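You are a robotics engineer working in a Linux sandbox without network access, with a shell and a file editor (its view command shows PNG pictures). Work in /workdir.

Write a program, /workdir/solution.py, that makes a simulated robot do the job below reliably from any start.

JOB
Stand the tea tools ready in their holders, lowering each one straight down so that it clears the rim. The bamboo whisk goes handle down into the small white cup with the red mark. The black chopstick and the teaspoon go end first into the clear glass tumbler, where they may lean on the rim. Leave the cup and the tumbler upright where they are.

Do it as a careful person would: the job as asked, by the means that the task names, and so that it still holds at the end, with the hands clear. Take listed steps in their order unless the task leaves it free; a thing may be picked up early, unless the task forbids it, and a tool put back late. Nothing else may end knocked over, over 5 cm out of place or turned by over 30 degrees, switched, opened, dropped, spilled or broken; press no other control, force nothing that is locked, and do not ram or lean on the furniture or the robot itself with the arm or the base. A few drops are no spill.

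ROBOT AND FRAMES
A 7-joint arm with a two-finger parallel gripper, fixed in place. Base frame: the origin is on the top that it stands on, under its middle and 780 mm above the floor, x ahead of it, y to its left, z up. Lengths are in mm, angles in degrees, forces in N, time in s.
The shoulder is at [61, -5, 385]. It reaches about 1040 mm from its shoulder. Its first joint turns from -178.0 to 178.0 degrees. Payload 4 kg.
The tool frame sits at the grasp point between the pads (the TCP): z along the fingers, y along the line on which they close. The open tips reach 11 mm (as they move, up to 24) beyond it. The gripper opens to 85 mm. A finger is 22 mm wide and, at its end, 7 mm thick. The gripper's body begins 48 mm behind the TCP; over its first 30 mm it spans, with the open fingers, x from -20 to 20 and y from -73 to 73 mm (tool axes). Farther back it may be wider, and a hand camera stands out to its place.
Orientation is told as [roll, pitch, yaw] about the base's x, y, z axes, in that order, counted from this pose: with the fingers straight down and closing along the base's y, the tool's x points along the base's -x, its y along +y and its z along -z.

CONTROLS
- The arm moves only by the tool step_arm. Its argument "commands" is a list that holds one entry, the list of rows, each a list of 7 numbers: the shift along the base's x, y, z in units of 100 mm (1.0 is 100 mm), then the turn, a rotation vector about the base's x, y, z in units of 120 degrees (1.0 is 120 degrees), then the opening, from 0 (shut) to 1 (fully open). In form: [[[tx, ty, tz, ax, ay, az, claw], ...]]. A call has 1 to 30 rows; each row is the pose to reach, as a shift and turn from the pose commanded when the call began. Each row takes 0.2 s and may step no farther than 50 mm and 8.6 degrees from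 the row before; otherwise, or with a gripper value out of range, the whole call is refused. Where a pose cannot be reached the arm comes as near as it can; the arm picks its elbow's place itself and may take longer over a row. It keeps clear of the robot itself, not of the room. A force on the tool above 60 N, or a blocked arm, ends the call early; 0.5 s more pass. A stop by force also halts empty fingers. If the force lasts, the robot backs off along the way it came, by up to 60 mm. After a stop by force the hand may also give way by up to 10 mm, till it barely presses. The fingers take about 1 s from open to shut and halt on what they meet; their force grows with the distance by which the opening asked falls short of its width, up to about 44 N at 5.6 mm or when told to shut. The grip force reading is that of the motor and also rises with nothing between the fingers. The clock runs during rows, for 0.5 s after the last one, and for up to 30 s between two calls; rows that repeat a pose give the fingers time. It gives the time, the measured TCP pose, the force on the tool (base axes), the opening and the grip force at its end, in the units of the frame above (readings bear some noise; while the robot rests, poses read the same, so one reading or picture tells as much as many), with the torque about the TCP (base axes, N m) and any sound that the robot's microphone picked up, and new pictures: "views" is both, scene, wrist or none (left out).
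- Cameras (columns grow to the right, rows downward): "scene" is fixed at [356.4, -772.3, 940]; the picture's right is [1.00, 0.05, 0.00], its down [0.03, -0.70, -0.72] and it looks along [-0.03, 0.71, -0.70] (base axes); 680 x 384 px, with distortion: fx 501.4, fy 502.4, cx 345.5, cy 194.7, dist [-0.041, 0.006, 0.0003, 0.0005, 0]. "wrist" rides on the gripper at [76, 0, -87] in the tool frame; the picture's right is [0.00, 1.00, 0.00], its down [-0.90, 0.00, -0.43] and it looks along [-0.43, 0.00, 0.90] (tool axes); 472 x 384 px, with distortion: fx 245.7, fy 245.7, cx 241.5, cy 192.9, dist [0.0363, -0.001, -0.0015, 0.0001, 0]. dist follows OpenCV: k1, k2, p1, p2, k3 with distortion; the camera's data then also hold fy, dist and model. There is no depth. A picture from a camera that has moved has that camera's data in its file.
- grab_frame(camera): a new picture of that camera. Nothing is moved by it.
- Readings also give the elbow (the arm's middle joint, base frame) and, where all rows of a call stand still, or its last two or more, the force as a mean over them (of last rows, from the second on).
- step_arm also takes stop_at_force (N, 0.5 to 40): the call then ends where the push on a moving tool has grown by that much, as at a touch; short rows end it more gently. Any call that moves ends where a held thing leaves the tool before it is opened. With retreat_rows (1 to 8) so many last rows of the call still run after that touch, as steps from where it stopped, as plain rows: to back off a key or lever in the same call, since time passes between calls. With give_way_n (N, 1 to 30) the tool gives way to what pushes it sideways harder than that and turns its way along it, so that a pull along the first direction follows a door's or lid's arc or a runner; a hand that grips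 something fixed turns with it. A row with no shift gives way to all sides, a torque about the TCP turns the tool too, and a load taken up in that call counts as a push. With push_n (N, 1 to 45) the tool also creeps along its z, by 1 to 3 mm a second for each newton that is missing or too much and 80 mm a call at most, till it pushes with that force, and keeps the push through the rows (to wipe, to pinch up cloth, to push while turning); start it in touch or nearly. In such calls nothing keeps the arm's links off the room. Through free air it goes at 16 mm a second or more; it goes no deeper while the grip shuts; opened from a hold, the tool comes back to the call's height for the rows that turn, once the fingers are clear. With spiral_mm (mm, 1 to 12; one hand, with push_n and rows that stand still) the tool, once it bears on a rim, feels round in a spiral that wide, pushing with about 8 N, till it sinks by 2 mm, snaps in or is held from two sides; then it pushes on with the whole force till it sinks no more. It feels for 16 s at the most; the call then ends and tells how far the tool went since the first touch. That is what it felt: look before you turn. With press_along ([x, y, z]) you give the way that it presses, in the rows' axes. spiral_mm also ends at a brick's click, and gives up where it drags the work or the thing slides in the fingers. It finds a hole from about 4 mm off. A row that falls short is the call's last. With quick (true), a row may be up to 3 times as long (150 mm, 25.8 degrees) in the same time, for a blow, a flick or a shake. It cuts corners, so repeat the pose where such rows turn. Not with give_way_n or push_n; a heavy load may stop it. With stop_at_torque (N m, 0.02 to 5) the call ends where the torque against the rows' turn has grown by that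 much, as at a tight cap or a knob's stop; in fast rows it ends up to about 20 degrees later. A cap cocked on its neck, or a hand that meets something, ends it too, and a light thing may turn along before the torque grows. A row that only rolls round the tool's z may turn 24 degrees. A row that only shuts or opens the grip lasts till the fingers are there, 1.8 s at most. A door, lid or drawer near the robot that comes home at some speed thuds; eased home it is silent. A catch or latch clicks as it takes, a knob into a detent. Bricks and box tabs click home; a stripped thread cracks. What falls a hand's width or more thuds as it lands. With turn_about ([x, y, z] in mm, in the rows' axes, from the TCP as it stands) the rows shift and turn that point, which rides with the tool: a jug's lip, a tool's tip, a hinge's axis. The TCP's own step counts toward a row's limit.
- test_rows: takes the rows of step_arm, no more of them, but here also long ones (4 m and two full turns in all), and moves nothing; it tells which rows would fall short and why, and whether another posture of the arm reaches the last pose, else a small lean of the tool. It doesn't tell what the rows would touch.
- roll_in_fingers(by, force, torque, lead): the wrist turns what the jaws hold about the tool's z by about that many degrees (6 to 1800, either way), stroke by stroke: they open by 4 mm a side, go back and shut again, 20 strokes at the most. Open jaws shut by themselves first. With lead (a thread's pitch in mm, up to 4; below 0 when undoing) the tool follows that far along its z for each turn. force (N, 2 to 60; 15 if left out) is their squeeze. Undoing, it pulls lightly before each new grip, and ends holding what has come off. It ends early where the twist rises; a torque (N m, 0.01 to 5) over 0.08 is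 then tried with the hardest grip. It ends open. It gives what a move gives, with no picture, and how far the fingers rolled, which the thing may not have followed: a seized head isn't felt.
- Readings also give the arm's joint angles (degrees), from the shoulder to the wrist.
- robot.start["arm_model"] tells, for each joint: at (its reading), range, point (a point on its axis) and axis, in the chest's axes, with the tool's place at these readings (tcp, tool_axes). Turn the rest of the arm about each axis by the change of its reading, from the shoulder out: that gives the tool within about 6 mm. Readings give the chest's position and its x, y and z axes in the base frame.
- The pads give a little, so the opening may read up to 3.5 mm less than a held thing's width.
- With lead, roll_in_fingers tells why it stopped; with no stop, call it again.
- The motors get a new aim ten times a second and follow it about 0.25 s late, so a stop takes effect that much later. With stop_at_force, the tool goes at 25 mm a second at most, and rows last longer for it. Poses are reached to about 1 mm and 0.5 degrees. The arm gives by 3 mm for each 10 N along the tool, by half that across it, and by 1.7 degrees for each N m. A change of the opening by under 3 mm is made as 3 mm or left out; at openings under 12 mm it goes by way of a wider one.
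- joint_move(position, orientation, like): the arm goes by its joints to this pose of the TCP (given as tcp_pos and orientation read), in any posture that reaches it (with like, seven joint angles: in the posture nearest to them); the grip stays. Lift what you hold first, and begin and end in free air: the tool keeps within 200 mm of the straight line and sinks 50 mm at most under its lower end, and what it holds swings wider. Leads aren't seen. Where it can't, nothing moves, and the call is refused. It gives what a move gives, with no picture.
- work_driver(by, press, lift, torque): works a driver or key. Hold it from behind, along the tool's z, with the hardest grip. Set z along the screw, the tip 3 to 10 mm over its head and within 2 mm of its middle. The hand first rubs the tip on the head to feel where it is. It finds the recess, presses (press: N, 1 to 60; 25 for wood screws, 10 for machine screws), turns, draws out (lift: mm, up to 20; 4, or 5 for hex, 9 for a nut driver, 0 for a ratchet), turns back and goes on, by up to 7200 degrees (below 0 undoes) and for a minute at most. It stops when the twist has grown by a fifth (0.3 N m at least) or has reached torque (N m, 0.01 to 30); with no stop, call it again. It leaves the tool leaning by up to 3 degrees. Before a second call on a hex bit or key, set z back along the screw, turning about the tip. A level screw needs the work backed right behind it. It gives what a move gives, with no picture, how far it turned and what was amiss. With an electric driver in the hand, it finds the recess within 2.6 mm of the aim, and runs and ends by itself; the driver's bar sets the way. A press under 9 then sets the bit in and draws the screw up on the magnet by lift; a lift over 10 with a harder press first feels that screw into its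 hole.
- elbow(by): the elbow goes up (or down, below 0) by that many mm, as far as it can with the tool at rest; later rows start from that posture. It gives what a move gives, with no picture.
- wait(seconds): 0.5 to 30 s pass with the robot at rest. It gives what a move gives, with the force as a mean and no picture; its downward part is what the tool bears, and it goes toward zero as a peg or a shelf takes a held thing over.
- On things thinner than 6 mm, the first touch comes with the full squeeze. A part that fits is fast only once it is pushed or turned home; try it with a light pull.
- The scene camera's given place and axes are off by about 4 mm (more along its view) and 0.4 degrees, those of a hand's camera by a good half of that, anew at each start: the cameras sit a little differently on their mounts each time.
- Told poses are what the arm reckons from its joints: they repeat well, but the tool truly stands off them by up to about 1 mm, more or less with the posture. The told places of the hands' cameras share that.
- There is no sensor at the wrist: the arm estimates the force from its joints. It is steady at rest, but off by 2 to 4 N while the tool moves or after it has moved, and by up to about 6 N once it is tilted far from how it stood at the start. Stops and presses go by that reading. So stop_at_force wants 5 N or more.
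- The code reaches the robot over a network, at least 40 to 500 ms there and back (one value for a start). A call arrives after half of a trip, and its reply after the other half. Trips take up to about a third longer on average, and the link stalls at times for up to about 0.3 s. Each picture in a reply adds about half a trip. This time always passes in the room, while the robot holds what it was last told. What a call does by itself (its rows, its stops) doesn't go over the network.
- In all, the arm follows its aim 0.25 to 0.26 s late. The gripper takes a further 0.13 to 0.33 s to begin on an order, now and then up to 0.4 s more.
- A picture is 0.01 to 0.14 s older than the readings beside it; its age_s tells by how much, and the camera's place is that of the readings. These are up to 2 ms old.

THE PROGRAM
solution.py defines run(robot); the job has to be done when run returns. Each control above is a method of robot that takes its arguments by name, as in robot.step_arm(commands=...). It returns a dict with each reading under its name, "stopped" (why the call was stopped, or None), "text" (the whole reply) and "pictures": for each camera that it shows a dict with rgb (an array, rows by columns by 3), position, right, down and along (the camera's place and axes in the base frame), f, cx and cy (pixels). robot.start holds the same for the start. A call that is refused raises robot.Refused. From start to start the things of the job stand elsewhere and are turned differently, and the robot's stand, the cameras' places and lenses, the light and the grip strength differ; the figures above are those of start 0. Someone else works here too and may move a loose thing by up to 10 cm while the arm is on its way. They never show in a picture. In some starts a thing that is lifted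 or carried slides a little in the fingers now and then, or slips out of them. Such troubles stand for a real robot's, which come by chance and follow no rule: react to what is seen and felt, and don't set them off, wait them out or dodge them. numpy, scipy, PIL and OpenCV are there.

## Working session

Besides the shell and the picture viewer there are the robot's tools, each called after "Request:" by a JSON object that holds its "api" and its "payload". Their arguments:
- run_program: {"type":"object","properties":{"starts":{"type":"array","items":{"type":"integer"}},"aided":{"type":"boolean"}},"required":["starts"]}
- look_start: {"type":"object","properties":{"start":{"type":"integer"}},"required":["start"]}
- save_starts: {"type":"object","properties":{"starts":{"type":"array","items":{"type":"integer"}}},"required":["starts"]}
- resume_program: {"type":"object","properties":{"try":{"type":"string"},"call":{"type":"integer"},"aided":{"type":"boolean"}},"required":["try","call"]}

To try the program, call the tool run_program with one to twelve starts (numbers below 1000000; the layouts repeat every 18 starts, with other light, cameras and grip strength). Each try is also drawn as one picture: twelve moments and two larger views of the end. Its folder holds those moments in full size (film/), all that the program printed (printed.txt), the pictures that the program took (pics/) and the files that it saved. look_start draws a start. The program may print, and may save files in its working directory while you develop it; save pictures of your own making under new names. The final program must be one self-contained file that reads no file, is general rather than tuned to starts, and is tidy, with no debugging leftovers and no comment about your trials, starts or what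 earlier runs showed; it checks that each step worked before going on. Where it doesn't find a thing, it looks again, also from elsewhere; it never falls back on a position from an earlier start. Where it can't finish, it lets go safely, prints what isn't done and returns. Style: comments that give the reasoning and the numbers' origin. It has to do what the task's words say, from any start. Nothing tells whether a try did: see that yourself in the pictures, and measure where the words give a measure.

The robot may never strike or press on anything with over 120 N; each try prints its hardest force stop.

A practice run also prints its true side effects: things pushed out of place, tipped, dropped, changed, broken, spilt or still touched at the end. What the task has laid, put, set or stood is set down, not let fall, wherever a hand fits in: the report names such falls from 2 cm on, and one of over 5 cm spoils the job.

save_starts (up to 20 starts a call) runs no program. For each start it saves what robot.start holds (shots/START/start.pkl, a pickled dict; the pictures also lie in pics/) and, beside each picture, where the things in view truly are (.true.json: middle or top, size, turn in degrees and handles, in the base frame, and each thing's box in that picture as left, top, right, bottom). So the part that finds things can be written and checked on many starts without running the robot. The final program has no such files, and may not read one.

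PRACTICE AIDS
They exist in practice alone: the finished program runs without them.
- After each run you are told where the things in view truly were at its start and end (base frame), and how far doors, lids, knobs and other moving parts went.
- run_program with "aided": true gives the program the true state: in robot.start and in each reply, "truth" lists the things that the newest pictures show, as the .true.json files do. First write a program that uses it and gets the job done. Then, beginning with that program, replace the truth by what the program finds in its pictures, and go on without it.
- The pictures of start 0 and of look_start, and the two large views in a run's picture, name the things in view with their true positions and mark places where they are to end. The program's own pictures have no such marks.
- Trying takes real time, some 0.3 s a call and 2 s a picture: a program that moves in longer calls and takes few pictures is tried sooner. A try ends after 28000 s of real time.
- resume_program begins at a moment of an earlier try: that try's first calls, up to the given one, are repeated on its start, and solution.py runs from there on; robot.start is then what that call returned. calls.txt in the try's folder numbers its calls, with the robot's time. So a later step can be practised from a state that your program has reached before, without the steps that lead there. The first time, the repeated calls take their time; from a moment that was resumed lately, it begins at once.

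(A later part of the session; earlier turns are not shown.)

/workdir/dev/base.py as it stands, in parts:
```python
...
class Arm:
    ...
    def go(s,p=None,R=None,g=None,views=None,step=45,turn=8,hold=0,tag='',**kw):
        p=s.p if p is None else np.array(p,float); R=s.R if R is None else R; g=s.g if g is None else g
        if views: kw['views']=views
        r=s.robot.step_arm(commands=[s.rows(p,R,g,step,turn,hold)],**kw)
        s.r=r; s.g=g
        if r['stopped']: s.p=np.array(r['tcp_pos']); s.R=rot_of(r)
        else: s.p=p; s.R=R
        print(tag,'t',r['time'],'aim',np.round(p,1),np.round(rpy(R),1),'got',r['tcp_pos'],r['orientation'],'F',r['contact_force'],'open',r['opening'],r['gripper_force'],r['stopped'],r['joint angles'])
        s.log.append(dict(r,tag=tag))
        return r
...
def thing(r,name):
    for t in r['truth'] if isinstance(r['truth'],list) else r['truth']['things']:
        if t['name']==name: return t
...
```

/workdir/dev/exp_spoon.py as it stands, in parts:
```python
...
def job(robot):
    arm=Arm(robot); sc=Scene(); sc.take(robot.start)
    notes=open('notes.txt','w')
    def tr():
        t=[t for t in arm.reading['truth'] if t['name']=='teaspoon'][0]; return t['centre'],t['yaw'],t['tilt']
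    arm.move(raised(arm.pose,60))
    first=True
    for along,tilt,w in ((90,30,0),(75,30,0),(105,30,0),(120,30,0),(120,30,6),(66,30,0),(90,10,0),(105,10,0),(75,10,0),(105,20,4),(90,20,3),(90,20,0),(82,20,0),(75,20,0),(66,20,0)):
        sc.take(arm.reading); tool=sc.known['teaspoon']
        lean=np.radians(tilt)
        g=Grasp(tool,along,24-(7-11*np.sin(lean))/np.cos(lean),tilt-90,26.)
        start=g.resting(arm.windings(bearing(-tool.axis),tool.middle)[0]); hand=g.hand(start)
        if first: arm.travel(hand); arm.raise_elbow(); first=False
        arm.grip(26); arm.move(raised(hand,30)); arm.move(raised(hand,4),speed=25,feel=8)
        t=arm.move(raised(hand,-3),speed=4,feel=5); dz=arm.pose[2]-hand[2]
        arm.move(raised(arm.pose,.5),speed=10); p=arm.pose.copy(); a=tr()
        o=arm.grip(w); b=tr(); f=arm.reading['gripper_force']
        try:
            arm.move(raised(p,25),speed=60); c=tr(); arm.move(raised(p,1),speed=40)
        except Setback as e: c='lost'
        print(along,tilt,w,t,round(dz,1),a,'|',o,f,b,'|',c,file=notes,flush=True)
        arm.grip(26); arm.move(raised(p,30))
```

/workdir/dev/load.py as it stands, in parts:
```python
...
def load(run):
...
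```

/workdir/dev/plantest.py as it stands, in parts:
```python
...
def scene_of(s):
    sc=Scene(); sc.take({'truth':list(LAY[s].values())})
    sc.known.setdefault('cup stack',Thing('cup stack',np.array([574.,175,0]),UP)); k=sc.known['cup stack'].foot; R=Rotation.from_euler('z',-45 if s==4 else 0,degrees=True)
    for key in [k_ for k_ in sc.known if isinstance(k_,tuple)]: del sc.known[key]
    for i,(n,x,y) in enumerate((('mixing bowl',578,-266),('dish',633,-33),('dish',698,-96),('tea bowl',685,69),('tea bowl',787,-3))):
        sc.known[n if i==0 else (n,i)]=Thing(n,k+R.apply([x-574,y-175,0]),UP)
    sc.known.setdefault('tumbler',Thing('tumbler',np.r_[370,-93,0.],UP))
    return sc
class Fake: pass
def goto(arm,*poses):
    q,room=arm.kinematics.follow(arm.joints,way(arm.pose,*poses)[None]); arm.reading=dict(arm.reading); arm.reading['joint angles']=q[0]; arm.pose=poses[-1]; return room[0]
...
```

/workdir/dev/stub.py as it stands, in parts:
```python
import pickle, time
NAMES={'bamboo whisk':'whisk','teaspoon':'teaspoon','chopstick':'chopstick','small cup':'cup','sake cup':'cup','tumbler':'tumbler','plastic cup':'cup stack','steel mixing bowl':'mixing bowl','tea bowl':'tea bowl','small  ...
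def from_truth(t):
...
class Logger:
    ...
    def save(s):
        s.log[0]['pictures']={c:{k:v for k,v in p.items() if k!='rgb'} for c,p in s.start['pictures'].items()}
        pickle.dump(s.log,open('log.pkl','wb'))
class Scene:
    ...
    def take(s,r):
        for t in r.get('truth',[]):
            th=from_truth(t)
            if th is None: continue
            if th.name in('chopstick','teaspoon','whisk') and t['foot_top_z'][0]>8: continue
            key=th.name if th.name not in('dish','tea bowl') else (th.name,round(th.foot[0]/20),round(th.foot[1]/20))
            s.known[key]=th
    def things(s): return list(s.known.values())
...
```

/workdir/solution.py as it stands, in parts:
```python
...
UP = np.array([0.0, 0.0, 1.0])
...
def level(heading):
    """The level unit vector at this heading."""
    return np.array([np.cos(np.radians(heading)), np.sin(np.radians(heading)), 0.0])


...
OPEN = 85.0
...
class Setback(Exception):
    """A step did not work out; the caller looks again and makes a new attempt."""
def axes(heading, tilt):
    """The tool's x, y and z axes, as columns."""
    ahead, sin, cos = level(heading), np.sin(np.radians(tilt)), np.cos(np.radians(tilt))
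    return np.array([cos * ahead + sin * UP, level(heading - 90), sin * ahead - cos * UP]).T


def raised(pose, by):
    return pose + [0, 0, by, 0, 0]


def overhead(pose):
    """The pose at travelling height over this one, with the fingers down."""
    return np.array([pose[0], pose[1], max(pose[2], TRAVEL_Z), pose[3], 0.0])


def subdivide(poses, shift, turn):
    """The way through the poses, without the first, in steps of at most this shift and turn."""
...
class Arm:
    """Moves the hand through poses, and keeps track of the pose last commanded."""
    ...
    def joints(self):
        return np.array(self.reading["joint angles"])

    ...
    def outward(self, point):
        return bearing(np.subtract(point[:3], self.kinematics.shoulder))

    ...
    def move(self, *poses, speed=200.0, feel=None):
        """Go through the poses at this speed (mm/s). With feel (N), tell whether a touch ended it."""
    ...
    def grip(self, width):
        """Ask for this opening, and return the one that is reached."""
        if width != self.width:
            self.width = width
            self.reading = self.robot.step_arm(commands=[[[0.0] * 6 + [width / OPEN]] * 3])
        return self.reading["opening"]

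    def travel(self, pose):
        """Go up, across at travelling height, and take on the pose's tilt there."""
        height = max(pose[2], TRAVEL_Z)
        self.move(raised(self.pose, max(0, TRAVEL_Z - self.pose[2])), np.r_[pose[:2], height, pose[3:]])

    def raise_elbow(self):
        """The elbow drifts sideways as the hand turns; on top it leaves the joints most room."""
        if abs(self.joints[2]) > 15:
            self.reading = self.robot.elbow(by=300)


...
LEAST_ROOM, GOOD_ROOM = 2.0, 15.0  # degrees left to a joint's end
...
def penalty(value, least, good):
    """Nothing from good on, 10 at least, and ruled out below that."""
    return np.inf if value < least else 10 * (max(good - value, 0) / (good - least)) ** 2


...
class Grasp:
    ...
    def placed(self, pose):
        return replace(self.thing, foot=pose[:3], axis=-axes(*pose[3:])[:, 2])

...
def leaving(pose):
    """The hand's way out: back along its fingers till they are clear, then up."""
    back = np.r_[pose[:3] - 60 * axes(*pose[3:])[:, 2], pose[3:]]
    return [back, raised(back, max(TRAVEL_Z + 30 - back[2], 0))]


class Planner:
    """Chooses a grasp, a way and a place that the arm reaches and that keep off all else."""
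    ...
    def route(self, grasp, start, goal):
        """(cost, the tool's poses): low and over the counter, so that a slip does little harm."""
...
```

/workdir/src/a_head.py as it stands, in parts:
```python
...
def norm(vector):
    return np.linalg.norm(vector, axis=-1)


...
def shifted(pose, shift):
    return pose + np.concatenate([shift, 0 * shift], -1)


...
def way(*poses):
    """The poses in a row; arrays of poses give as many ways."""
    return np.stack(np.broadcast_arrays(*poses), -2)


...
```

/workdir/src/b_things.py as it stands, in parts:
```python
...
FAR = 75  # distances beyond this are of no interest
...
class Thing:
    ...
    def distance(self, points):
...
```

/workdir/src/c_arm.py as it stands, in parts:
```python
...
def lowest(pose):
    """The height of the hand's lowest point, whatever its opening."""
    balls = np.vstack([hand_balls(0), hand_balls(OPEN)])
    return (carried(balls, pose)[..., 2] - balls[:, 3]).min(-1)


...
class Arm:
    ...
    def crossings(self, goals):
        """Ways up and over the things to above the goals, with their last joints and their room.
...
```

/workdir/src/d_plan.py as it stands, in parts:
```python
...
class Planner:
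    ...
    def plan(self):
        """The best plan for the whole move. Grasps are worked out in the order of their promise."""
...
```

```bash
cd /workdir && python3 - <<'EOF'
import sys; sys.path.insert(0,'dev')
from load import *
L=load(5)
for i,n in((72,'whisk'),(119,'chop'),(222,'teasp')):
    print([t for t in L[i]['truth'] if n in t['name']])
print(L[72]['pictures'])
EOF
cat > src/e_look.py <<'EOF'
# ---------------------------------------------------------------- where to look from

CAMERA = np.array([76.0, 0.0, -87.0])  # the hand camera's place in the hand's axes


def viewpoints(arm, blockers, target, eyes):
    """Poses to look at the target from, best first: in the open, and away from earlier eyes."""
    around, out, turn, tilt = np.array(list(itertools.product(
        range(0, 360, 30), (110, 190), range(-80, 81, 40), (0, 25)))).T
    eye = target * [1, 1, 0] + out[:, None] * level(around) + 350 * UP
    poses = np.c_[eye, arm.outward(eye) + turn, tilt, 0 * tilt]
    poses = shifted(poses, -axes(poses) @ CAMERA)
    # The picture's middle, above the fingers, lies from 0 to 32 degrees back and 22 aside.
    ahead, aside, depth = np.einsum("nij,ni->jn", axes(poses), target - eye)
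    framed = (ahead < 0.02 * depth) & (ahead > -0.62 * depth) & (abs(aside) < 0.4 * depth)
    poses, eye, out = poses[framed], eye[framed], out[framed]
    sights = np.linspace(target, eye, 30)
    clear = np.min([np.full(len(eye), FAR)] + [thing.distance(sights).min(0) for thing in blockers], 0)
    apart = np.min([np.full(len(eye), 180)] + [norm(eye - earlier) for earlier in eyes], 0)
    costs = (penalty(clear, 0, 45) + penalty(apart, 0, 180) + out / 40 + abs(poses - arm.pose)[:, 3:].sum(1) / 100
             + penalty(arm.crossings(poses)[2], LEAST_ROOM, GOOD_ROOM))
    return poses[np.argsort(costs)[:np.isfinite(costs).sum()]]


EOF
cat > dev/aided_run.py <<'EOF'
def run(robot):
    robot=Logger(robot)
    try: job(robot)
    finally: robot.save()
def job(robot):
    arm=Arm(robot); sc=Scene(); sc.take(robot.start)
    notes=open('notes.txt','w')
    def shot(tag,cams=('wrist',),name=None,g=None,pose=None):
        robot.tag=tag
        for c in cams: r=robot.grab_frame(camera=c); sc.take(r)
        note(tag,name,r,g,pose)
    def note(tag,name,r=None,g=None,pose=None):
        a=arm.reading; r=r or a
        t=[{k:v for k,v in t.items() if k in('centre','yaw','tilt')} for t in r['truth'] if NAMES.get(t['name'])==name and name]
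        err=np.round(t[0]['centre']-g.placed(pose).middle) if g and t else ''
        print(len(robot.log)-1,tag,a['time'],np.round(arm.pose).astype(int).tolist(),'Fz',a['contact_force'][2],'w',a['opening'],a['gripper_force'],(a['stopped'] or '')[:45],*[list(x.values()) for x in t],err,file=notes,flush=True)
    sign=np.sign(arm.joints[6])
    arm.move(raised(arm.pose,330-arm.pose[2]))
    for az in sign*np.arange(60,-61,-20)+sign*5:
        arm.move(np.r_[(arm.kinematics.shoulder+500*level(az))[:2],330,az+90*sign,0,0]); shot('survey')
        arm.raise_elbow()
    def look(thing,tag,name):
        eyes=[]; p=thing.middle
        for _ in range(3):
            for pose in viewpoints(arm,[t for t in sc.things() if t.distance(p)>30 and t is not thing],p,eyes)[:5]:
                try: arm.travel(pose)
                except Setback as e: print('view',e); continue
                shot(tag,name=name); eyes.append(pose[:3]+axes(pose)@CAMERA); break
        arm.raise_elbow()
    if 'cup stack' in sc.known: look(sc.known['cup stack'],'look stack',None)
    for name,holder in (('whisk','cup'),('chopstick','tumbler'),('teaspoon','tumbler')):
      if name!='teaspoon': look(sc.known[holder],'look '+holder,None)
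      for attempt in range(4):
        try:
            look(sc.known[name],'look '+name,name)
            if name=='whisk' and any(t['name']=='bamboo whisk' and 50<t['tilt']<150 for t in robot.log[-1]['truth']): print('lying'); break
            tool=sc.known[name]
            p=Planner(arm,sc,tool,sc.known[holder]).plan(); g=p.grasp; start=p.route[0]
            print(name,'plan',g.thing.flipped,g.along,g.bend,g.skew,round(p.cost,1),file=notes)
            hand=g.hand(start)
            arm.travel(hand); arm.grip(g.spread); arm.move(raised(hand,100)); shot('hover '+name,name=name)
            if norm(sc.known[name].foot-tool.foot)>3: raise Setback('moved')
            arm.move(raised(hand,45),speed=100); shot('close '+name,name=name)
            if norm(sc.known[name].foot-tool.foot)>3 or any(NAMES.get(t['name'])==name and 50<t['tilt']<150 for t in robot.log[-1]['truth']): raise Setback('moved')
            if name=='whisk':
                arm.move(hand,speed=25,feel=8); note('down',name)
                arm.grip(g.width-5)
            else:
                arm.move(raised(hand,8),speed=25,feel=8)
                touched=arm.move(raised(hand,-4),speed=4,feel=5); note(f'touch {touched} {arm.pose[2]-hand[2]:.1f}',name)
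                arm.move(raised(arm.pose,1),speed=10)
                arm.grip(0)
            shot('gripped '+name,name=name,g=g,pose=start)
            arm.move(g.hand(raised(start,30)),speed=60); shot('lifted '+name,('wrist','scene'),name,g,raised(start,30))
            arm.move(*g.hand(p.route[1:]),speed=120); shot('above '+name,('wrist','scene'),name,g,p.route[-1])
            arm.move(g.hand(raised(p.down,8)),speed=25,feel=6); note('low',name,None,g,raised(p.down,8))
            arm.move(g.hand(raised(p.down,1)),speed=5,feel=5); note('down',name,None,g,raised(p.down,1))
            arm.move(*g.hand(subdivide(raised(way(p.down,p.final),2),10,4)),speed=60); note('leaned',name,None,g,raised(p.final,2))
            arm.grip(g.spread); note('open',name,None,g,p.final)
            arm.move(*g.leaving(p.final)[1:],speed=100); arm.grip(OPEN); note('left',name,None,g,p.final)
            sc.known[name]=g.placed(p.final)
            if name=='whisk' and norm(p.down[:2]-sc.known['cup'].foot[:2])>20: continue
            look(sc.known[holder],'check '+name,name)
            break
        except Setback as e:
            print(name,str(e)[:70]); note('setback '+str(e)[:20],name)
            shot('setback',('wrist','scene'),name)
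            arm.grip(max(arm.width,30)); arm.move(overhead(arm.pose)); arm.grip(OPEN)
EOF
cat src/[a-e]_*.py dev/stub.py dev/aided_run.py > solution.py; python3 - <<'EOF'
import sys; sys.argv=['']
exec(open('dev/plantest.py').read()); exec(open('src/e_look.py').read())
for s,n in((13,'cup'),(4,'chopstick'),(2,'cup'),(0,'whisk')):
    sc=scene_of(s); r=Fake(); r.start=pickle.load(open(f'shots/{s}/start.pkl','rb')); arm=Arm(r); eyes=[]; th=sc.known[n]; p=th.middle
    for _ in range(3):
        t=time.time(); v=viewpoints(arm,[t for t in sc.things() if t.distance(p)>30 and t is not th],p,eyes); pose=v[0]; eyes.append(pose[:3]+axes(pose)@CAMERA)
        print(s,len(v),np.round(pose),np.round(eyes[-1]-p),goto(arm,*arm.crossings(pose[None])[0][0]),round(time.time()-t,2),lowest(pose))
EOF
```

```text
[{'name': 'bamboo whisk', 'centre': [485.0, 65.0, 20.0], 'size': [58.0, 58.0, 108.0], 'yaw': 162.0, 'tilt': 79, 'foot_top_z': [-21.0, 62.0]}]
[{'name': 'chopstick', 'centre': [377.0, -51.0, 104.0], 'size': [230.0, 7.0, 7.0], 'yaw': -100.0, 'tilt': 50, 'foot_top_z': [14.0, 194.0]}]
[{'name': 'teaspoon', 'centre': [367.0, -92.0, 81.0], 'size': [140.0, 29.0, 14.0], 'yaw': -167.0, 'tilt': 101, 'foot_top_z': [10.0, 152.0], 'handles': [[371.0, -91.0, 100.0]]}]
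{'wrist': {'position': array([510.8, 243.7, 357.1]), 'right': array([ 0.9466, -0.3224,  0.0038]), 'down': array([-0.2924, -0.8536,  0.431 ]), 'along': array([-0.1358, -0.4092, -0.9023]), 'f': 245.7, 'cx': 241.5, 'cy': 192.9, 'fy': 245.7, 'dist': array([ 0.0363, -0.001 , -0.0015,  0.0001,  0.    ]), 'model': 'radial', 'age_s': 0.017, 'file': '/workdir/runs/005_start18/pics/084_wrist.png'}}
13 34 [645. 442. 239.  79.  25.   0.] [-95.  55. 328.] 37.57198446143644 0.17 212.61882501382306
13 34 [787. 295. 239.  64.  25.   0.] [ 55. -95. 328.] 19.82155912890168 0.13 212.61882501382306
13 34 [641. 333. 239.  72.  25.   0.] [-95. -55. 328.] 19.82155912464185 0.1 212.61882501382306
4 59 [ 113. -258.  263. -174.    0.    0.] [-95. -55. 347.] 14.511220440827174 0.12 238.0
4 57 [ 251. -264.  263. -146.    0.    0.] [ 55. -95. 347.] 14.514158452073843 0.14 238.0
4 57 [ 263. -186.  239. -128.   25.    0.] [110.   0. 347.] 16.12806913912445 0.08 212.61882501382306
2 33 [744.  94. 263.  95.   0.   0.] [-95.  55. 328.] 15.347359123393694 0.09 238.0
2 32 [754.  -2. 239.  42.  25.   0.] [-55. -95. 328.] 15.347357958417849 0.08 212.61882501382306
2 33 [802. 216. 239.  17.  25.   0.] [  0. 110. 328.] 42.03771056543293 0.07 212.61882501382303
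0 65 [468.  62. 263. 100.   0.   0.] [-55.  95. 296.] 38.611574024666254 0.07 238.0
0 65 [613. -34. 263.  85.   0.   0.] [110.   0. 296.] 39.712926432402554 0.05 238.0
0 65 [446. -84. 239.  73.  25.   0.] [-55. -95. 296.] 35.39576690706588 0.05 212.61882501382306
```

Request:
{"api": "run_program", "payload": {"starts": [37,39,41,43,46,49], "aided": true}}

```text
start 37: the program ran to its end; ended at 453 s after 313 calls; force stops 0; side effects: none; picture: runs/009_start37/film.png
truly, at the start (base frame, mm): bamboo whisk middle [508.0, 6.0, 54.0], turned 150.0 degrees; sake cup top [450.0, 135.0, 5.0], turned 134.0 degrees; teaspoon middle [460.0, -57.0, 7.0], turned -37.0 degrees; chopstick middle [339.0, -28.0, 4.0], turned -135.0 degrees; plastic cup middle [574.0, 175.0, 146.0], turned -135.0 degrees; plastic cup middle [574.0, 175.0, 141.0], turned -135.0 degrees; plastic cup middle [574.0, 175.0, 136.0], turned -135.0 degrees; plastic cup middle [574.0, 175.0, 131.0], turned -135.0 degrees; plastic cup middle [574.0, 175.0, 126.0], turned -135.0 degrees; plastic cup middle [574.0, 175.0, 121.0], turned -135.0 degrees; plastic cup middle [574.0, 175.0, 116.0], turned -135.0 degrees; plastic cup middle [574.0, 175.0, 111.0], turned -135.0 degrees; plastic cup middle [574.0, 175.0, 106.0], turned -135.0 degrees; plastic cup middle [574.0, 175.0, 101.0], turned -135.0 degrees; plastic cup middle [574.0, 175.0, 96.0], turned -135.0 degrees; plastic cup middle [574.0, 175.0, 92.0], turned -135.0 degrees
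truly, at the end (base frame, mm): bamboo whisk middle [533.0, 39.0, 20.0], turned -24.0 degrees; sake cup top [450.0, 135.0, 5.0], turned 134.0 degrees; teaspoon middle [461.0, -54.0, 7.0], turned -39.0 degrees; chopstick middle [406.0, -208.0, 104.0], turned 150.0 degrees; plastic cup middle [574.0, 175.0, 146.0], turned -135.0 degrees; plastic cup middle [574.0, 175.0, 141.0], turned -135.0 degrees; tumbler middle [370.0, -190.0, 46.0], turned -141.0 degrees; small cup middle [450.0, 135.0, 23.0], turned 134.0 degrees; plastic cup middle [574.0, 175.0, 136.0], turned -135.0 degrees; plastic cup middle [574.0, 175.0, 131.0], turned -135.0 degrees; plastic cup middle [574.0, 175.0, 126.0], turned -135.0 degrees; plastic cup middle [574.0, 175.0, 121.0], turned -135.0 degrees; plastic cup middle [574.0, 175.0, 116.0], turned -135.0 degrees; plastic cup middle [574.0, 175.0, 111.0], turned -135.0 degrees; plastic cup middle [574.0, 175.0, 106.0], turned -135.0 degrees; plastic cup middle [574.0, 175.0, 101.0], turned -135.0 degrees
truly, parts that move: kettle lid turns from 0 (shut) to 82 (open) degrees: -0 at the start, -0 to -0 on the way, -0 at the end
whisk moved
lying
teaspoon the move ended early (stopped in row 3: the held thing left the tool; 
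teaspoon the move ended early (stopped in row 3: the held thing left the tool; 
teaspoon the move ended early (stopped in row 3: the held thing left the tool; 
teaspoon the move ended early (stopped in row 3: the held thing left the tool;

start 39: the program ran to its end; ended at 231 s after 198 calls; force stops 0; side effects: none; picture: runs/009_start39/film.png
truly, at the start (base frame, mm): bamboo whisk middle [497.0, 46.0, 54.0], turned 41.0 degrees; sake cup top [737.0, 274.0, 5.0], turned 154.0 degrees; teaspoon middle [474.0, -53.0, 7.0], turned 122.0 degrees; tumbler top [401.0, -134.0, 12.0], turned -163.0 degrees; chopstick middle [368.0, 21.0, 4.0], turned -130.0 degrees; tumbler middle [401.0, -134.0, 46.0], turned -163.0 degrees; steel mixing bowl middle [613.0, -231.0, 49.0], turned -135.0 degrees; small dish middle [669.0, 3.0, 12.0], turned -65.0 degrees; plastic glove middle [231.0, -205.0, 2.0], its own corners [[198.0, -88.0, 0.0], [88.0, -180.0, 0.0], [157.0, -305.0, 16.0], [351.0, -233.0, 10.0]], 100% lying open; plastic glove middle [230.0, -217.0, 0.0], its own corners [[176.0, -90.0, 0.0], [84.0, -204.0, 0.0], [162.0, -331.0, 1.0], [365.0, -288.0, 0.0]], 100% lying open; plastic glove middle [419.0, -437.0, 0.0], its own corners [[324.0, -304.0, 0.0], [258.0, -449.0, 1.0], [456.0, -580.0, 0.0], [583.0, -407.0, 0.0]], 100% lying open; plastic glove middle [425.0, -438.0, 1.0], its own corners [[390.0, -299.0, 0.0], [272.0, -413.0, 1.0], [446.0, -579.0, 6.0], [580.0, -427.0, 6.0]], 100% lying open; small dish middle [734.0, -61.0, 12.0], turned -135.0 degrees
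truly, at the end (base frame, mm): bamboo whisk middle [486.0, 127.0, 20.0], turned -36.0 degrees; sake cup top [737.0, 274.0, 5.0], turned 154.0 degrees; teaspoon middle [384.0, -133.0, 72.0], turned -52.0 degrees; tumbler top [401.0, -134.0, 12.0], turned -163.0 degrees; chopstick middle [367.0, -111.0, 103.0], turned -34.0 degrees; tumbler middle [401.0, -134.0, 46.0], turned -163.0 degrees; plastic glove middle [228.0, -215.0, 1.0], its own corners [[207.0, -94.0, 0.0], [89.0, -175.0, 0.0], [144.0, -308.0, 14.0], [346.0, -254.0, 9.0]], 100% lying open; plastic glove middle [226.0, -226.0, 0.0], its own corners [[185.0, -95.0, 0.0], [83.0, -199.0, 0.0], [147.0, -332.0, 1.0], [353.0, -310.0, 0.0]], 100% lying open; plastic cup middle [609.0, 210.0, 146.0], turned -135.0 degrees; plastic cup middle [609.0, 210.0, 141.0], turned -135.0 degrees; plastic cup middle [609.0, 210.0, 136.0], turned -135.0 degrees; plastic cup middle [609.0, 210.0, 131.0], turned -135.0 degrees; plastic cup middle [609.0, 210.0, 126.0], turned -135.0 degrees; plastic cup middle [609.0, 210.0, 121.0], turned -135.0 degrees; plastic cup middle [609.0, 210.0, 116.0], turned -135.0 degrees; plastic cup middle [609.0, 210.0, 111.0], turned -135.0 degrees
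truly, parts that move: kettle lid turns from 0 (shut) to 82 (open) degrees: -0 at the start, -0 to -0 on the way, -0 at the end; kettle switch turns from 0 (shut) to 14 (open) degrees: 0 at the start, 0 to 0 on the way, 0 at the end
whisk moved
lying

start 41: the program ran to its end; ended at 254 s after 210 calls; force stops 0; side effects: none; picture: runs/009_start41/film.png
truly, at the start (base frame, mm): bamboo whisk middle [477.0, 96.0, 54.0], turned -159.0 degrees; sake cup top [721.0, 217.0, 5.0], turned -90.0 degrees; teaspoon middle [426.0, -112.0, 7.0], turned -45.0 degrees; chopstick middle [342.0, -58.0, 4.0], turned -135.0 degrees; plastic cup middle [574.0, 175.0, 146.0], turned -135.0 degrees; plastic cup middle [574.0, 175.0, 141.0], turned -135.0 degrees; plastic cup middle [574.0, 175.0, 136.0], turned -135.0 degrees; plastic cup middle [574.0, 175.0, 131.0], turned -135.0 degrees; plastic cup middle [574.0, 175.0, 126.0], turned -135.0 degrees; plastic cup middle [574.0, 175.0, 121.0], turned -135.0 degrees; plastic cup middle [574.0, 175.0, 116.0], turned -135.0 degrees; plastic cup middle [574.0, 175.0, 111.0], turned -135.0 degrees; plastic cup middle [574.0, 175.0, 106.0], turned -135.0 degrees; plastic cup middle [574.0, 175.0, 101.0], turned -135.0 degrees; plastic cup middle [574.0, 175.0, 96.0], turned -135.0 degrees; plastic cup middle [574.0, 175.0, 92.0], turned -135.0 degrees
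truly, at the end (base frame, mm): bamboo whisk middle [721.0, 217.0, 59.0], turned -134.0 degrees; sake cup top [721.0, 217.0, 5.0], turned -90.0 degrees; teaspoon middle [426.0, -112.0, 7.0], turned -45.0 degrees; tumbler top [355.0, -155.0, 12.0], turned 126.0 degrees; chopstick middle [319.0, -135.0, 102.0], turned -31.0 degrees; tumbler middle [355.0, -155.0, 46.0], turned 126.0 degrees; plastic cup middle [574.0, 175.0, 146.0], turned -135.0 degrees; plastic cup middle [574.0, 175.0, 141.0], turned -135.0 degrees; plastic cup middle [574.0, 175.0, 136.0], turned -135.0 degrees; plastic cup middle [574.0, 175.0, 131.0], turned -135.0 degrees; plastic cup middle [574.0, 175.0, 126.0], turned -135.0 degrees; plastic cup middle [574.0, 175.0, 121.0], turned -135.0 degrees; plastic cup middle [574.0, 175.0, 116.0], turned -135.0 degrees; plastic cup middle [574.0, 175.0, 111.0], turned -135.0 degrees; plastic cup middle [574.0, 175.0, 106.0], turned -135.0 degrees; plastic cup middle [574.0, 175.0, 101.0], turned -135.0 degrees
truly, parts that move: kettle lid turns from 0 (shut) to 82 (open) degrees: -0 at the start, -0 to -0 on the way, -0 at the end

start 43: the program ran to its end; ended at 316 s after 243 calls; force stops 0; side effects: none; picture: runs/009_start43/film.png
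truly, at the start (base frame, mm): bamboo whisk middle [526.0, 109.0, 54.0], turned -101.0 degrees; sake cup top [649.0, 310.0, 5.0], turned -45.0 degrees; teaspoon middle [544.0, -21.0, 7.0], turned -135.0 degrees; tumbler top [392.0, -126.0, 12.0], turned 73.0 degrees; chopstick middle [375.0, 7.0, 4.0], turned -135.0 degrees; steel mixing bowl middle [613.0, -231.0, 49.0], turned -135.0 degrees; tumbler middle [392.0, -126.0, 46.0], turned 73.0 degrees; plastic glove middle [425.0, -438.0, 1.0], its own corners [[390.0, -299.0, 0.0], [272.0, -413.0, 1.0], [446.0, -579.0, 6.0], [580.0, -427.0, 6.0]], 100% lying open; plastic glove middle [419.0, -437.0, 0.0], its own corners [[324.0, -304.0, 0.0], [258.0, -449.0, 1.0], [456.0, -580.0, 0.0], [583.0, -407.0, 0.0]], 100% lying open; plastic glove middle [231.0, -205.0, 2.0], its own corners [[198.0, -88.0, 0.0], [88.0, -180.0, 0.0], [157.0, -305.0, 16.0], [351.0, -233.0, 10.0]], 100% lying open; plastic glove middle [230.0, -217.0, 0.0], its own corners [[176.0, -90.0, 0.0], [84.0, -204.0, 0.0], [162.0, -331.0, 1.0], [365.0, -288.0, 0.0]], 100% lying open; small dish middle [669.0, 3.0, 12.0], turned -65.0 degrees; small dish middle [734.0, -61.0, 12.0], turned -135.0 degrees
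truly, at the end (base frame, mm): bamboo whisk middle [649.0, 310.0, 59.0], turned -141.0 degrees; sake cup top [649.0, 310.0, 5.0], turned -45.0 degrees; teaspoon middle [549.0, -25.0, 7.0], turned -135.0 degrees; tumbler top [392.0, -126.0, 12.0], turned 73.0 degrees; chopstick middle [356.0, -106.0, 102.0], turned -31.0 degrees; tumbler middle [392.0, -126.0, 46.0], turned 73.0 degrees; plastic cup middle [609.0, 210.0, 146.0], turned -135.0 degrees; plastic cup middle [609.0, 210.0, 141.0], turned -135.0 degrees; plastic cup middle [609.0, 210.0, 136.0], turned -135.0 degrees; plastic cup middle [609.0, 210.0, 131.0], turned -135.0 degrees; plastic cup middle [609.0, 210.0, 126.0], turned -135.0 degrees; plastic cup middle [609.0, 210.0, 121.0], turned -135.0 degrees; plastic cup middle [609.0, 210.0, 116.0], turned -135.0 degrees; plastic cup middle [609.0, 210.0, 111.0], turned -135.0 degrees; plastic cup middle [609.0, 210.0, 106.0], turned -135.0 degrees; plastic cup middle [609.0, 210.0, 101.0], turned -135.0 degrees
truly, parts that move: kettle lid turns from 0 (shut) to 82 (open) degrees: -0 at the start, -0 to -0 on the way, -0 at the end; kettle switch turns from 0 (shut) to 14 (open) degrees: 0 at the start, 0 to 0 on the way, 0 at the end
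teaspoon the move ended early (stopped in row 3: the held thing left the tool;

start 46: the program ran to its end; ended at 204 s after 200 calls; force stops 0; side effects: none; picture: runs/009_start46/film.png
truly, at the start (base frame, mm): bamboo whisk middle [502.0, 69.0, 54.0], turned 107.0 degrees; sake cup top [667.0, 243.0, 5.0], turned -68.0 degrees; teaspoon middle [529.0, -11.0, 7.0], turned 44.0 degrees; tumbler top [393.0, -103.0, 12.0], turned 134.0 degrees; chopstick middle [340.0, -9.0, 4.0], turned -131.0 degrees; plastic cup middle [574.0, 175.0, 146.0], turned -135.0 degrees; plastic cup middle [574.0, 175.0, 141.0], turned -135.0 degrees; plastic cup middle [574.0, 175.0, 136.0], turned -135.0 degrees; plastic cup middle [574.0, 175.0, 131.0], turned -135.0 degrees; plastic cup middle [574.0, 175.0, 126.0], turned -135.0 degrees; plastic cup middle [574.0, 175.0, 121.0], turned -135.0 degrees; plastic cup middle [574.0, 175.0, 116.0], turned -135.0 degrees; plastic cup middle [574.0, 175.0, 111.0], turned -135.0 degrees; plastic cup middle [574.0, 175.0, 106.0], turned -135.0 degrees; plastic cup middle [574.0, 175.0, 101.0], turned -135.0 degrees; plastic cup middle [574.0, 175.0, 96.0], turned -135.0 degrees
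truly, at the end (base frame, mm): bamboo whisk middle [443.0, -43.0, 20.0], turned 178.0 degrees; sake cup top [667.0, 243.0, 5.0], turned -68.0 degrees; teaspoon middle [390.0, -91.0, 68.0], turned -77.0 degrees; tumbler top [393.0, -103.0, 12.0], turned 134.0 degrees; chopstick middle [359.0, -80.0, 102.0], turned -30.0 degrees; plastic cup middle [574.0, 175.0, 146.0], turned -135.0 degrees; plastic cup middle [574.0, 175.0, 141.0], turned -135.0 degrees; plastic cup middle [574.0, 175.0, 136.0], turned -135.0 degrees; plastic cup middle [574.0, 175.0, 131.0], turned -135.0 degrees; plastic cup middle [574.0, 175.0, 126.0], turned -135.0 degrees; plastic cup middle [574.0, 175.0, 121.0], turned -135.0 degrees; plastic cup middle [574.0, 175.0, 116.0], turned -135.0 degrees; plastic cup middle [574.0, 175.0, 111.0], turned -135.0 degrees; plastic cup middle [574.0, 175.0, 106.0], turned -135.0 degrees; tumbler middle [393.0, -103.0, 46.0], turned 134.0 degrees; plastic cup middle [574.0, 175.0, 101.0], turned -135.0 degrees
truly, parts that move: kettle lid turns from 0 (shut) to 82 (open) degrees: -0 at the start, -0 to -0 on the way, -0 at the end
whisk moved
lying
view the way is out of reach

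start 49: the program ran to its end; ended at 262 s after 246 calls; force stops 0; side effects: none; picture: runs/009_start49/film.png
truly, at the start (base frame, mm): bamboo whisk middle [673.0, 214.0, 54.0], turned 53.0 degrees; sake cup top [746.0, 419.0, 5.0], turned -32.0 degrees; teaspoon middle [583.0, 185.0, 7.0], turned 155.0 degrees; tumbler top [469.0, 109.0, 12.0], turned -7.0 degrees; chopstick middle [424.0, 33.0, 4.0], turned -45.0 degrees; tumbler middle [470.0, 109.0, 46.0], turned -7.0 degrees; plastic cup middle [715.0, 317.0, 146.0], turned -135.0 degrees; plastic cup middle [715.0, 317.0, 141.0], turned -135.0 degrees; plastic cup middle [715.0, 317.0, 136.0], turned -135.0 degrees; plastic cup middle [715.0, 317.0, 131.0], turned -135.0 degrees; plastic cup middle [715.0, 317.0, 126.0], turned -135.0 degrees; plastic cup middle [715.0, 317.0, 121.0], turned -135.0 degrees; plastic cup middle [715.0, 317.0, 116.0], turned -135.0 degrees; plastic cup middle [715.0, 317.0, 111.0], turned -135.0 degrees; plastic cup middle [715.0, 317.0, 106.0], turned -135.0 degrees; plastic cup middle [715.0, 317.0, 101.0], turned -135.0 degrees
truly, at the end (base frame, mm): bamboo whisk middle [754.0, 434.0, 56.0], turned -24.0 degrees; sake cup top [746.0, 419.0, 5.0], turned -32.0 degrees; teaspoon middle [583.0, 185.0, 7.0], turned 155.0 degrees; tumbler top [470.0, 109.0, 12.0], turned -7.0 degrees; chopstick middle [430.0, 91.0, 106.0], turned -143.0 degrees; tumbler middle [470.0, 109.0, 46.0], turned -7.0 degrees; plastic glove middle [337.0, -99.0, 2.0], its own corners [[304.0, 18.0, 0.0], [194.0, -74.0, 0.0], [263.0, -199.0, 16.0], [457.0, -127.0, 10.0]], 100% lying open; plastic glove middle [336.0, -111.0, 0.0], its own corners [[282.0, 16.0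, 0.0], [191.0, -98.0, 0.0], [268.0, -224.0, 1.0], [471.0, -182.0, 0.0]], 100% lying open; steel mixing bowl middle [719.0, -125.0, 49.0], turned -135.0 degrees; plastic glove middle [525.0, -330.0, 0.0], its own corners [[430.0, -198.0, 0.0], [364.0, -343.0, 1.0], [562.0, -474.0, 0.0], [689.0, -301.0, 0.0]], 100% lying open; plastic glove middle [531.0, -332.0, 1.0], its own corners [[496.0, -193.0, 0.0], [379.0, -307.0, 1.0], [552.0, -473.0, 6.0], [686.0, -321.0, 6.0]], 100% lying open
truly, parts that move: kettle lid turns from 0 (shut) to 82 (open) degrees: -0 at the start, -0 to -0 on the way, -0 at the end; kettle switch turns from 0 (shut) to 14 (open) degrees: 0 at the start, 0 to 0 on the way, 0 at the end; kitchen scale tare button slides from 0 (shut) to 2 (open) mm: -0 at the start, -0 to -0 on the way, -0 at the end
chopstick the move ended early (stopped in row 7: the held thing left the tool;
```

```bash
cd /workdir; for s in 41 49 43; do echo == $s; grep -v -E "survey|look|check|hover|close| low | left " runs/009_start$s/notes.txt | sed 's/\.0\b//g; s/, /,/g; s/the force on the tool chan.*ged//' | cut -c1-150; done;  echo == 37; grep -A9 "teaspoon plan" runs/009_start37/notes.txt | grep -v -E "look|hover|close" | sed 's/\.0\b//g; s/, /,/g' | cut -c1-170 | head -10
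```

```text
== 41
whisk plan False 95 20 0 3.6
65 down 65.7 [475,95,100,20,20,0] Fz -0.6 w 74.4 0.1  [[477,96,54],-159,0] 
67 gripped whisk 67.8 [475,95,100,20,20,0] Fz 0 w 57.7 16.9  [[477,96,54],-159,0] [0. 0. 0.]
71 lifted whisk 69.6 [475,95,130,20,20,0] Fz -2.2 w 57.7 17.1  [[477,96,83],-159,0] [ 0.  0. -1.]
77 above whisk 76.6 [720,216,157,45,20,0] Fz -0.9 w 57.7 17  [[721,217,111],-134,0] [0. 0. 0.]
79 down 81.8 [720,216,106,45,20,0] Fz -0.7 w 57.7 16.6  [[721,217,59],-134,0] [ 0.  0. -1.]
81 leaned 82.9 [720,216,107,45,20,0] Fz -1.3 w 57.7 17.1  [[721,217,61],-134,0] [0. 0. 0.]
82 open 84.8 [720,216,107,45,20,0] Fz -1.1 w 74.1 0  [[721,217,59],-134,0] [0. 0. 0.]
chopstick plan False 160 -60 0 2.3
126 touch True -0.5 143.9 [384,-17,27,-135,30,0] Fz 3.4 w 21.6 0.1 stopped in row 14: the force on the tool chan [[342,-58,4],-135,0] 
130 gripped chopstick 146.9 [384,-17,28,-135,30,0] Fz 2.2 w 6 30.3  [[342,-58,4],-135,0] [0. 0. 1.]
134 lifted chopstick 148.6 [384,-16,57,-135,30,0] Fz 2.1 w 6 30.3  [[342,-57,33],-135,0] [ 0.  1. -0.]
138 above chopstick 154.1 [331,-179,278,-135,-60,0] Fz -3.2 w 6 30.1  [[349,-162,221],30,90] [ 0. -1.  2.]
140 down 160.8 [331,-179,187,-135,-60,0] Fz -2.8 w 6 30.5  [[349,-161,130],35,90] [0. 0. 2.]
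142 leaned 163.9 [274,-136,153,-135,-69,34] Fz -2.4 w 6 30.1  [[319,-134,110],-30,97] [-0.  0.  2.]
143 open 165.6 [274,-136,153,-135,-69,34] Fz -2.8 w 22.1 0  [[319,-135,102],-31,96] [-0. -1. -4.]
teaspoon plan False 116 -80 0 11.4
178 touch True 3.2 211.6 [395,-73,29,-45,10,-15] Fz 3 w 24.4 0 stopped in row 10: the force on the tool chan [[426,-112,7],-45,0] 
182 gripped teaspoon 214.6 [395,-73,30,-45,10,-15] Fz 1.7 w 0 22.7  [[426,-112,7],-45,0] [0. 0. 1.]
186 lifted teaspoon 216.3 [395,-73,56,-45,10,-15] Fz 0.3 w 0 22.9  [[426,-112,7],-45,0] [  0.   0. -29.]
192 above teaspoon 225.9 [345,-191,224,-105,-80,0] Fz -3.1 w 0 22.7  [[426,-112,7],-45,0] [  75.   59. -167.]
194 down 232.7 [345,-191,133,-105,-80,0] Fz -2.7 w 0 22.5  [[426,-112,7],-45,0] [ 75.  59. -76.]
196 leaned 234.6 [313,-190,128,-105,-84,16] Fz -3.2 w 0 23.2  [[426,-112,7],-45,0] [ 95.  59. -74.]
197 open 236.5 [313,-190,128,-105,-84,16] Fz -3.2 w 23.9 0.1  [[426,-112,7],-45,0] [ 95.  59. -72.]
== 49
whisk plan False 95 40 17 15
66 down 62.9 [670,212,99,20,40,17] Fz 1.4 w 74.4 0  [[673,214,54],53,0] 
68 gripped whisk 64.8 [670,212,99,20,40,17] Fz 1.1 w 55.9 11.8  [[673,215,54],53,1] [0. 1. 0.]
72 lifted whisk 66.1 [670,212,129,20,40,17] Fz 0.8 w 55.9 12.3  [[673,214,84],53,1] [0. 0. 0.]
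78 above whisk 73.5 [743,420,156,-45,40,17] Fz 0.3 w 55.1 10.3  [[742,417,118],-17,5] [-4. -2.  7.]
80 down 78 [743,420,105,-45,40,17] Fz 0.4 w 55.1 10.5  [[742,416,66],-17,5] [-4. -3.  6.]
82 leaned 78.8 [743,420,106,-45,40,17] Fz 0.7 w 55.1 10.8  [[742,416,68],-17,5] [-4. -3.  7.]
83 open 80.3 [743,420,106,-45,40,17] Fz 0.6 w 74.4 0.1  [[745,423,60],-20,12] [-1.  4.  1.]
chopstick plan True 160 -60 0 2.5
126 touch False -4 130.8 [466,-9,23,135,30,0] Fz 6.8 w 20 0.1  [[424,33,4],-45,0] 
130 gripped chopstick 133.7 [466,-9,24,135,30,0] Fz 7.1 w 3.9 33.7  [[424,34,4],-45,0] [0. 1. 1.]
134 lifted chopstick 135 [466,-9,57,135,30,0] Fz -0.2 w 3.9 33.7  [[423,33,35],-45,0] [-1.  0.  2.]
chopstick plan True 160 -70 0 2.5
162 touch True -1 165.3 [485,-18,26,134,20,0] Fz 2.4 w 19.5 0.2 stopped in row 15: the force on the tool chan [[448,21,4],-46,0] 
166 gripped chopstick 167.9 [485,-18,27,134,20,0] Fz 0.5 w 3.9 34.1  [[448,21,4],-45,0] [0. 0. 1.]
170 lifted chopstick 169.2 [485,-18,57,134,20,0] Fz 1.1 w 3.9 34.4  [[448,21,33],-45,0] [ 0.  0. -0.]
174 above chopstick 174 [453,138,273,120,-70,0] Fz 0.6 w 3.9 34.6  [[465,117,218],101,91] [-0.  0. -1.]
176 down 180.1 [453,138,182,120,-70,0] Fz 3 w 3.9 34  [[466,117,127],109,91] [ 0.  0. -1.]
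178 leaned 182.4 [395,94,153,120,-70,-35] Fz 0.4 w 3.9 33.6  [[432,92,108],-143,86] [-2.  4. -1.]
179 open 184 [395,94,153,120,-70,-35] Fz -0.2 w 20 0  [[430,91,106],-143,87] [-4.  3. -1.]
teaspoon plan False 116 -80 0 11.6
212 touch True 1.1 223 [628,162,27,155,10,-8] Fz 1.6 w 23.9 0.1 stopped in row 13: the force on the tool chan [[583,185,7],155,0] 
216 gripped teaspoon 225.6 [628,162,28,155,10,-8] Fz 0.9 w 0 30  [[583,185,7],155,0] [ 0. -0.  1.]
220 lifted teaspoon 226.8 [627,161,56,155,10,-8] Fz 1.8 w 0 30.1  [[583,185,7],155,0] [  0.  -0. -29.]
228 above teaspoon 237.6 [468,112,224,120,-80,0] Fz 0.8 w 0 30.7  [[583,185,7],155,0] [ 104.   91. -167.]
230 down 243.7 [468,112,133,120,-80,0] Fz 0.8 w 0 30.7  [[583,185,7],155,0] [104.  91. -76.]
232 leaned 245.3 [496,111,133,120,-73,11] Fz 2.1 w 0 30.5  [[583,185,7],155,0] [ 89.  92. -75.]
233 open 247.1 [496,111,133,120,-73,11] Fz 2 w 23.9 0.1  [[583,185,7],155,0] [ 89.  92. -73.]
== 43
whisk plan False 95 20 0 7.3
63 down 69.2 [524,110,100,-20,20,0] Fz 1.7 w 74.4 0  [[526,109,54],-101,0] 
65 gripped whisk 71.2 [524,110,100,-20,20,0] Fz 2.3 w 56.8 8.4  [[526,109,54],-101,0] [0. 0. 0.]
69 lifted whisk 73.2 [524,110,130,-20,20,0] Fz 1.1 w 56.8 8.1  [[525,109,84],-101,0] [-1.  0.  0.]
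75 above whisk 82.2 [648,311,157,-60,20,0] Fz 1.3 w 56.8 8.2  [[648,310,110],-141,0] [-1.  0. -1.]
77 down 87.8 [648,311,106,-60,20,0] Fz 1.6 w 56.8 8.4  [[649,310,59],-141,0] [ 0.  0. -1.]
79 leaned 89 [648,311,107,-60,20,0] Fz 1 w 56.8 8.7  [[649,310,61],-141,0] [0. 0. 0.]
80 open 91 [648,311,107,-60,20,0] Fz 1.1 w 74 0  [[649,310,59],-141,0] [0. 0. 0.]
chopstick plan False 160 -70 0 1.6
129 touch True -0.8 161.9 [413,44,26,-135,20,0] Fz 1.7 w 22 0.1 stopped in row 15: the force on the tool chan [[375,7,4],-135,0] 
133 gripped chopstick 165.2 [413,44,28,-135,20,0] Fz 1.7 w 6 28.9  [[375,7,4],-135,0] [0. 0. 1.]
137 lifted chopstick 167.2 [413,45,57,-135,20,0] Fz 0.5 w 6 29.9  [[374,8,34],-136,0] [-1.  1.  1.]
141 above chopstick 173.5 [375,-155,273,-120,-70,0] Fz -0.2 w 6 29.9  [[386,-133,219],160,90] [-2.  1.  0.]
143 down 180.7 [375,-155,182,-120,-70,0] Fz -0.3 w 6 29.4  [[387,-133,128],157,90] [-0.  1.  0.]
145 leaned 183.7 [317,-111,152,-120,-70,35] Fz 1.1 w 6 29.5  [[355,-105,108],-30,90] [-1.  0.  0.]
146 open 185.5 [317,-111,152,-120,-70,35] Fz 1 w 22 0  [[356,-106,102],-31,89] [-0. -1. -4.]
teaspoon plan False 116 -80 0 6.5
179 touch True -0.7 231 [579,14,26,-135,10,0] Fz 2 w 24 0 stopped in row 15: the force on the tool chan [[544,-21,7],-135,0] 
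183 gripped teaspoon 234.2 [579,14,27,-135,10,0] Fz 4 w 0 21.3  [[546,-22,7],-135,3] [ 2. -1.  1.]
teaspoon plan False 116 -80 0 6.4
211 touch True -0.9 272 [580,12,26,-134,10,0] Fz 1.8 w 23.6 0.1 stopped in row 15: the force on the tool chan [[546,-23,7],-134,0] 
215 gripped teaspoon 275.2 [580,12,27,-134,10,0] Fz 4.1 w 0 25  [[549,-25,7],-135,4] [ 3. -2.  1.]
219 lifted teaspoon 277.3 [580,13,57,-134,10,0] Fz 0.9 w 0 25.2  [[549,-25,7],-135,5] [  3.  -2. -29.]
225 above teaspoon 284.6 [382,-162,224,-105,-80,0] Fz -0.1 w 0 25  [[549,-25,7],-135,5] [ 161.  117. -167.]
227 down 291.9 [382,-162,133,-105,-80,0] Fz 0.3 w 0 24.5  [[549,-25,7],-135,5] [161. 117. -76.]
229 leaned 293.9 [411,-178,128,-105,-84,-16] Fz 1.5 w 0 24.8  [[549,-25,7],-135,5] [144. 127. -74.]
230 open 295.9 [411,-178,128,-105,-84,-16] Fz 1.5 w 24 0.2  [[549,-25,7],-135,5] [144. 127. -72.]
== 37
teaspoon plan False 116 -80 0 6.4
205 touch True -1 298.1 [420,-27,26,-37,10,0] Fz 0 w 24 0 stopped in row 13: the force on the tool chan [[460,-57,7],-37,0] 
209 gripped teaspoon 301.7 [420,-27,26,-37,10,0] Fz 1.6 w 0 15  [[462,-56,7],-38,3] [2. 1. 1.]
211 setback the move ended early 303.9 [420,-28,47,-37,10,0] Fz -0.7 w 0 19.5 stopped in row 3: the held thing left the too [[463,-54,7],-38,13] 
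213 setback 303.9 [420,-28,47,-37,10,0] Fz -0.7 w 0 19.5 stopped in row 3: the held thing left the too [[463,-54,7],-38,13] 
teaspoon plan False 116 -80 0 6.1
237 touch True -0.7 345.4 [424,-23,26,-38,10,0] Fz 0.7 w 24.4 0.2 stopped in row 14: the force on the tool chan [[463,-54,7],-38,13] 
241 gripped teaspoon 349 [424,-23,27,-38,10,0] Fz 2.4 w 0 14.4  [[463,-54,7],-40,3] [ 0. -0.  1.]
243 setback the move ended early 351.3 [423,-24,49,-38,10,0] Fz -2.1 w 0 18.3 stopped in row 3: the held thing left the too [[463,-53,7],-40,0] 
245 setback 351.3 [423,-24,49,-38,10,0] Fz -2.1 w 0 18.3 stopped in row 3: the held thing left the too [[463,-53,7],-40,0] 
```

```bash
cd /workdir && python3 - <<'EOF'
import sys; sys.path.insert(0,'dev')
from load import *
for s in (37,39,41,43,46,49):
    L=load(f'9_{s}'); last={}
    for r in L:
        for t in r.get('truth',[]):
            c=np.array(t.get('centre',t.get('top')))[:2]; n=t['name']
            if n in('teaspoon','chopstick'): continue
            if n=='bamboo whisk' and s in(41,43,49): continue
            if n not in last: last[n]=[c]
            d=min(np.linalg.norm(c-k) for k in last[n])
            if d>1.5:
                last[n].append(c)
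                if d<8 or 'whisk' in n: print(s,r['i'],r['tag'],r['time'],n,c,t.get('tilt'),r['tcp_pos'])
EOF
grep -E "teaspoon|touch" runs/009_start39/notes.txt runs/009_start46/notes.txt | grep -v -E "look|check|hover|close" | cut -c18-190; python3 dev/load.py 5 0.68 9_37:look_whisk,hover_whisk,close_whisk 9_39:look_whisk,hover_whisk 9_46:look_whisk 9_49:above_whisk,check_whisk
```

```text
37 20 survey 25.5 plastic glove [ 383. -472.] None [467.3, -290.2, 330.8]
37 65 hover whisk 85.8 bamboo whisk [529.  66.] 175 [507.6, 6.4, 145.2]
37 66 close whisk 85.8 bamboo whisk [526.  63.] 178 [507.6, 6.4, 145.2]
37 98 lifted whisk 128.2 bamboo whisk [574.  14.] 137 [558.3, 18.8, 154.1]
37 100 lifted whisk 133.4 bamboo whisk [529.  34.] 87 [506.6, 7.1, 86.3]
37 102 lifted whisk 135.6 bamboo whisk [526.  45.] 79 [508.8, 13.5, 74.6]
37 109 above whisk 145.3 bamboo whisk [533.  39.] 79 [508.8, 13.2, 25.0]
39 0 start 0.0 plastic glove [ 425. -438.] None [481.4, -175.8, 320.2]
39 63 hover whisk 62.9 bamboo whisk [528.  98.] 171 [495.9, 46.1, 144.5]
39 64 close whisk 62.9 bamboo whisk [497. 112.] 141 [495.9, 46.1, 144.5]
39 65 setback 62.9 bamboo whisk [489. 124.] 79 [495.9, 46.1, 144.5]
39 66 setback 62.9 bamboo whisk [486. 126.] 79 [495.9, 46.1, 144.5]
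39 188 above teaspoon 218.5 plastic glove [ 228. -215.] None [340.4, -200.9, 337.7]
41 21 survey 18.9 plastic glove [ 383. -472.] None [466.8, -291.7, 330.1]
43 0 start 0.0 plastic glove [ 419. -437.] None [492.5, -230.2, 299.6]
46 22 survey 17.5 plastic glove [ 383. -472.] None [469.5, -292.4, 330.5]
46 68 hover whisk 61.7 bamboo whisk [455. -25.] 97 [501.9, 68.9, 144.9]
46 69 close whisk 61.7 bamboo whisk [453. -35.] 81 [501.9, 68.9, 144.9]
46 70 setback 61.7 bamboo whisk [452. -42.] 81 [501.9, 68.9, 144.9]
46 72 setback 61.7 bamboo whisk [452. -44.] 79 [501.9, 68.9, 144.9]
46 166 close teaspoon 161.1 bamboo whisk [443. -43.] 79 [495.8, -43.0, 32.6]
49 17 survey 12.1 plastic glove [ 531. -332.] None [543.4, -134.0, 330.0]
notes.txt:110 touch True -0.9 115.5 [385, 40, 26, -130, 10, 0] Fz 1.0 w 21.6 0.0 stopped in row 15: the force on the tool chan [[368.0, 21.0, 4.0], -130.0, 0] 
notes.txt:teaspoon plan False 104 -90 0.0 21.5
notes.txt:163 touch True 1.2 183.2 [494, -81, 26, 122, 0, 8] Fz 2.4 w 24.3 0.0 stopped in row 12: the force on the tool chan [[474.0, -53.0, 7.0], 122.0, 0] 
notes.txt:167 gripped teaspoon 186.1 [494, -81, 27, 122, 0, 8] Fz 1.4 w 7.5 19.8  [[474.0, -53.0, 7.0], 120.0, 3] [0. 0. 1.]
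notes.txt:171 lifted teaspoon 187.7 [494, -80, 55, 122, 0, 8] Fz 0.7 w 7.5 20.2  [[474.0, -53.0, 35.0], 120.0, 4] [ 0.  0. -1.]
notes.txt:181 above teaspoon 204.3 [383, -165, 208, -120, -90, 0] Fz 0.2 w 7.5 20.6  [[392.0, -148.0, 174.0], 159.0, 90] [-0.  1.  0.]
notes.txt:115 touch True -1.3 105.6 [376, 31, 26, -131, 20, 0] Fz 0.9 w 22.1 0.2 stopped in row 16: the force on the tool chan [[340.0, -9.0, 4.0], -131.0, 0] 
notes.txt:teaspoon plan False 116 -90 0.0 8.0
notes.txt:167 touch True -1.5 164.8 [496, -43, 24, 44, 0, 0] Fz 1.2 w 24.0 0.4 stopped in row 15: the force on the tool chan [[529.0, -11.0, 7.0], 44.0, 0] 
notes.txt:171 gripped teaspoon 167.3 [496, -43, 24, 44, 0, 0] Fz 0.5 w 8.3 26.7  [[530.0, -12.0, 8.0], 43.0, 1] [ 1. -1.  2.]
notes.txt:175 lifted teaspoon 168.6 [496, -43, 55, 44, 0, 0] Fz -2.6 w 8.3 26.8  [[529.0, -11.0, 38.0], 43.0, 1] [0. 0. 2.]
notes.txt:183 above teaspoon 179.4 [384, -138, 220, -105, -90, 0] Fz 0.7 w 8.3 26.6  [[388.0, -121.0, 174.0], -137.0, 89] [-1. -2.  0.]
```

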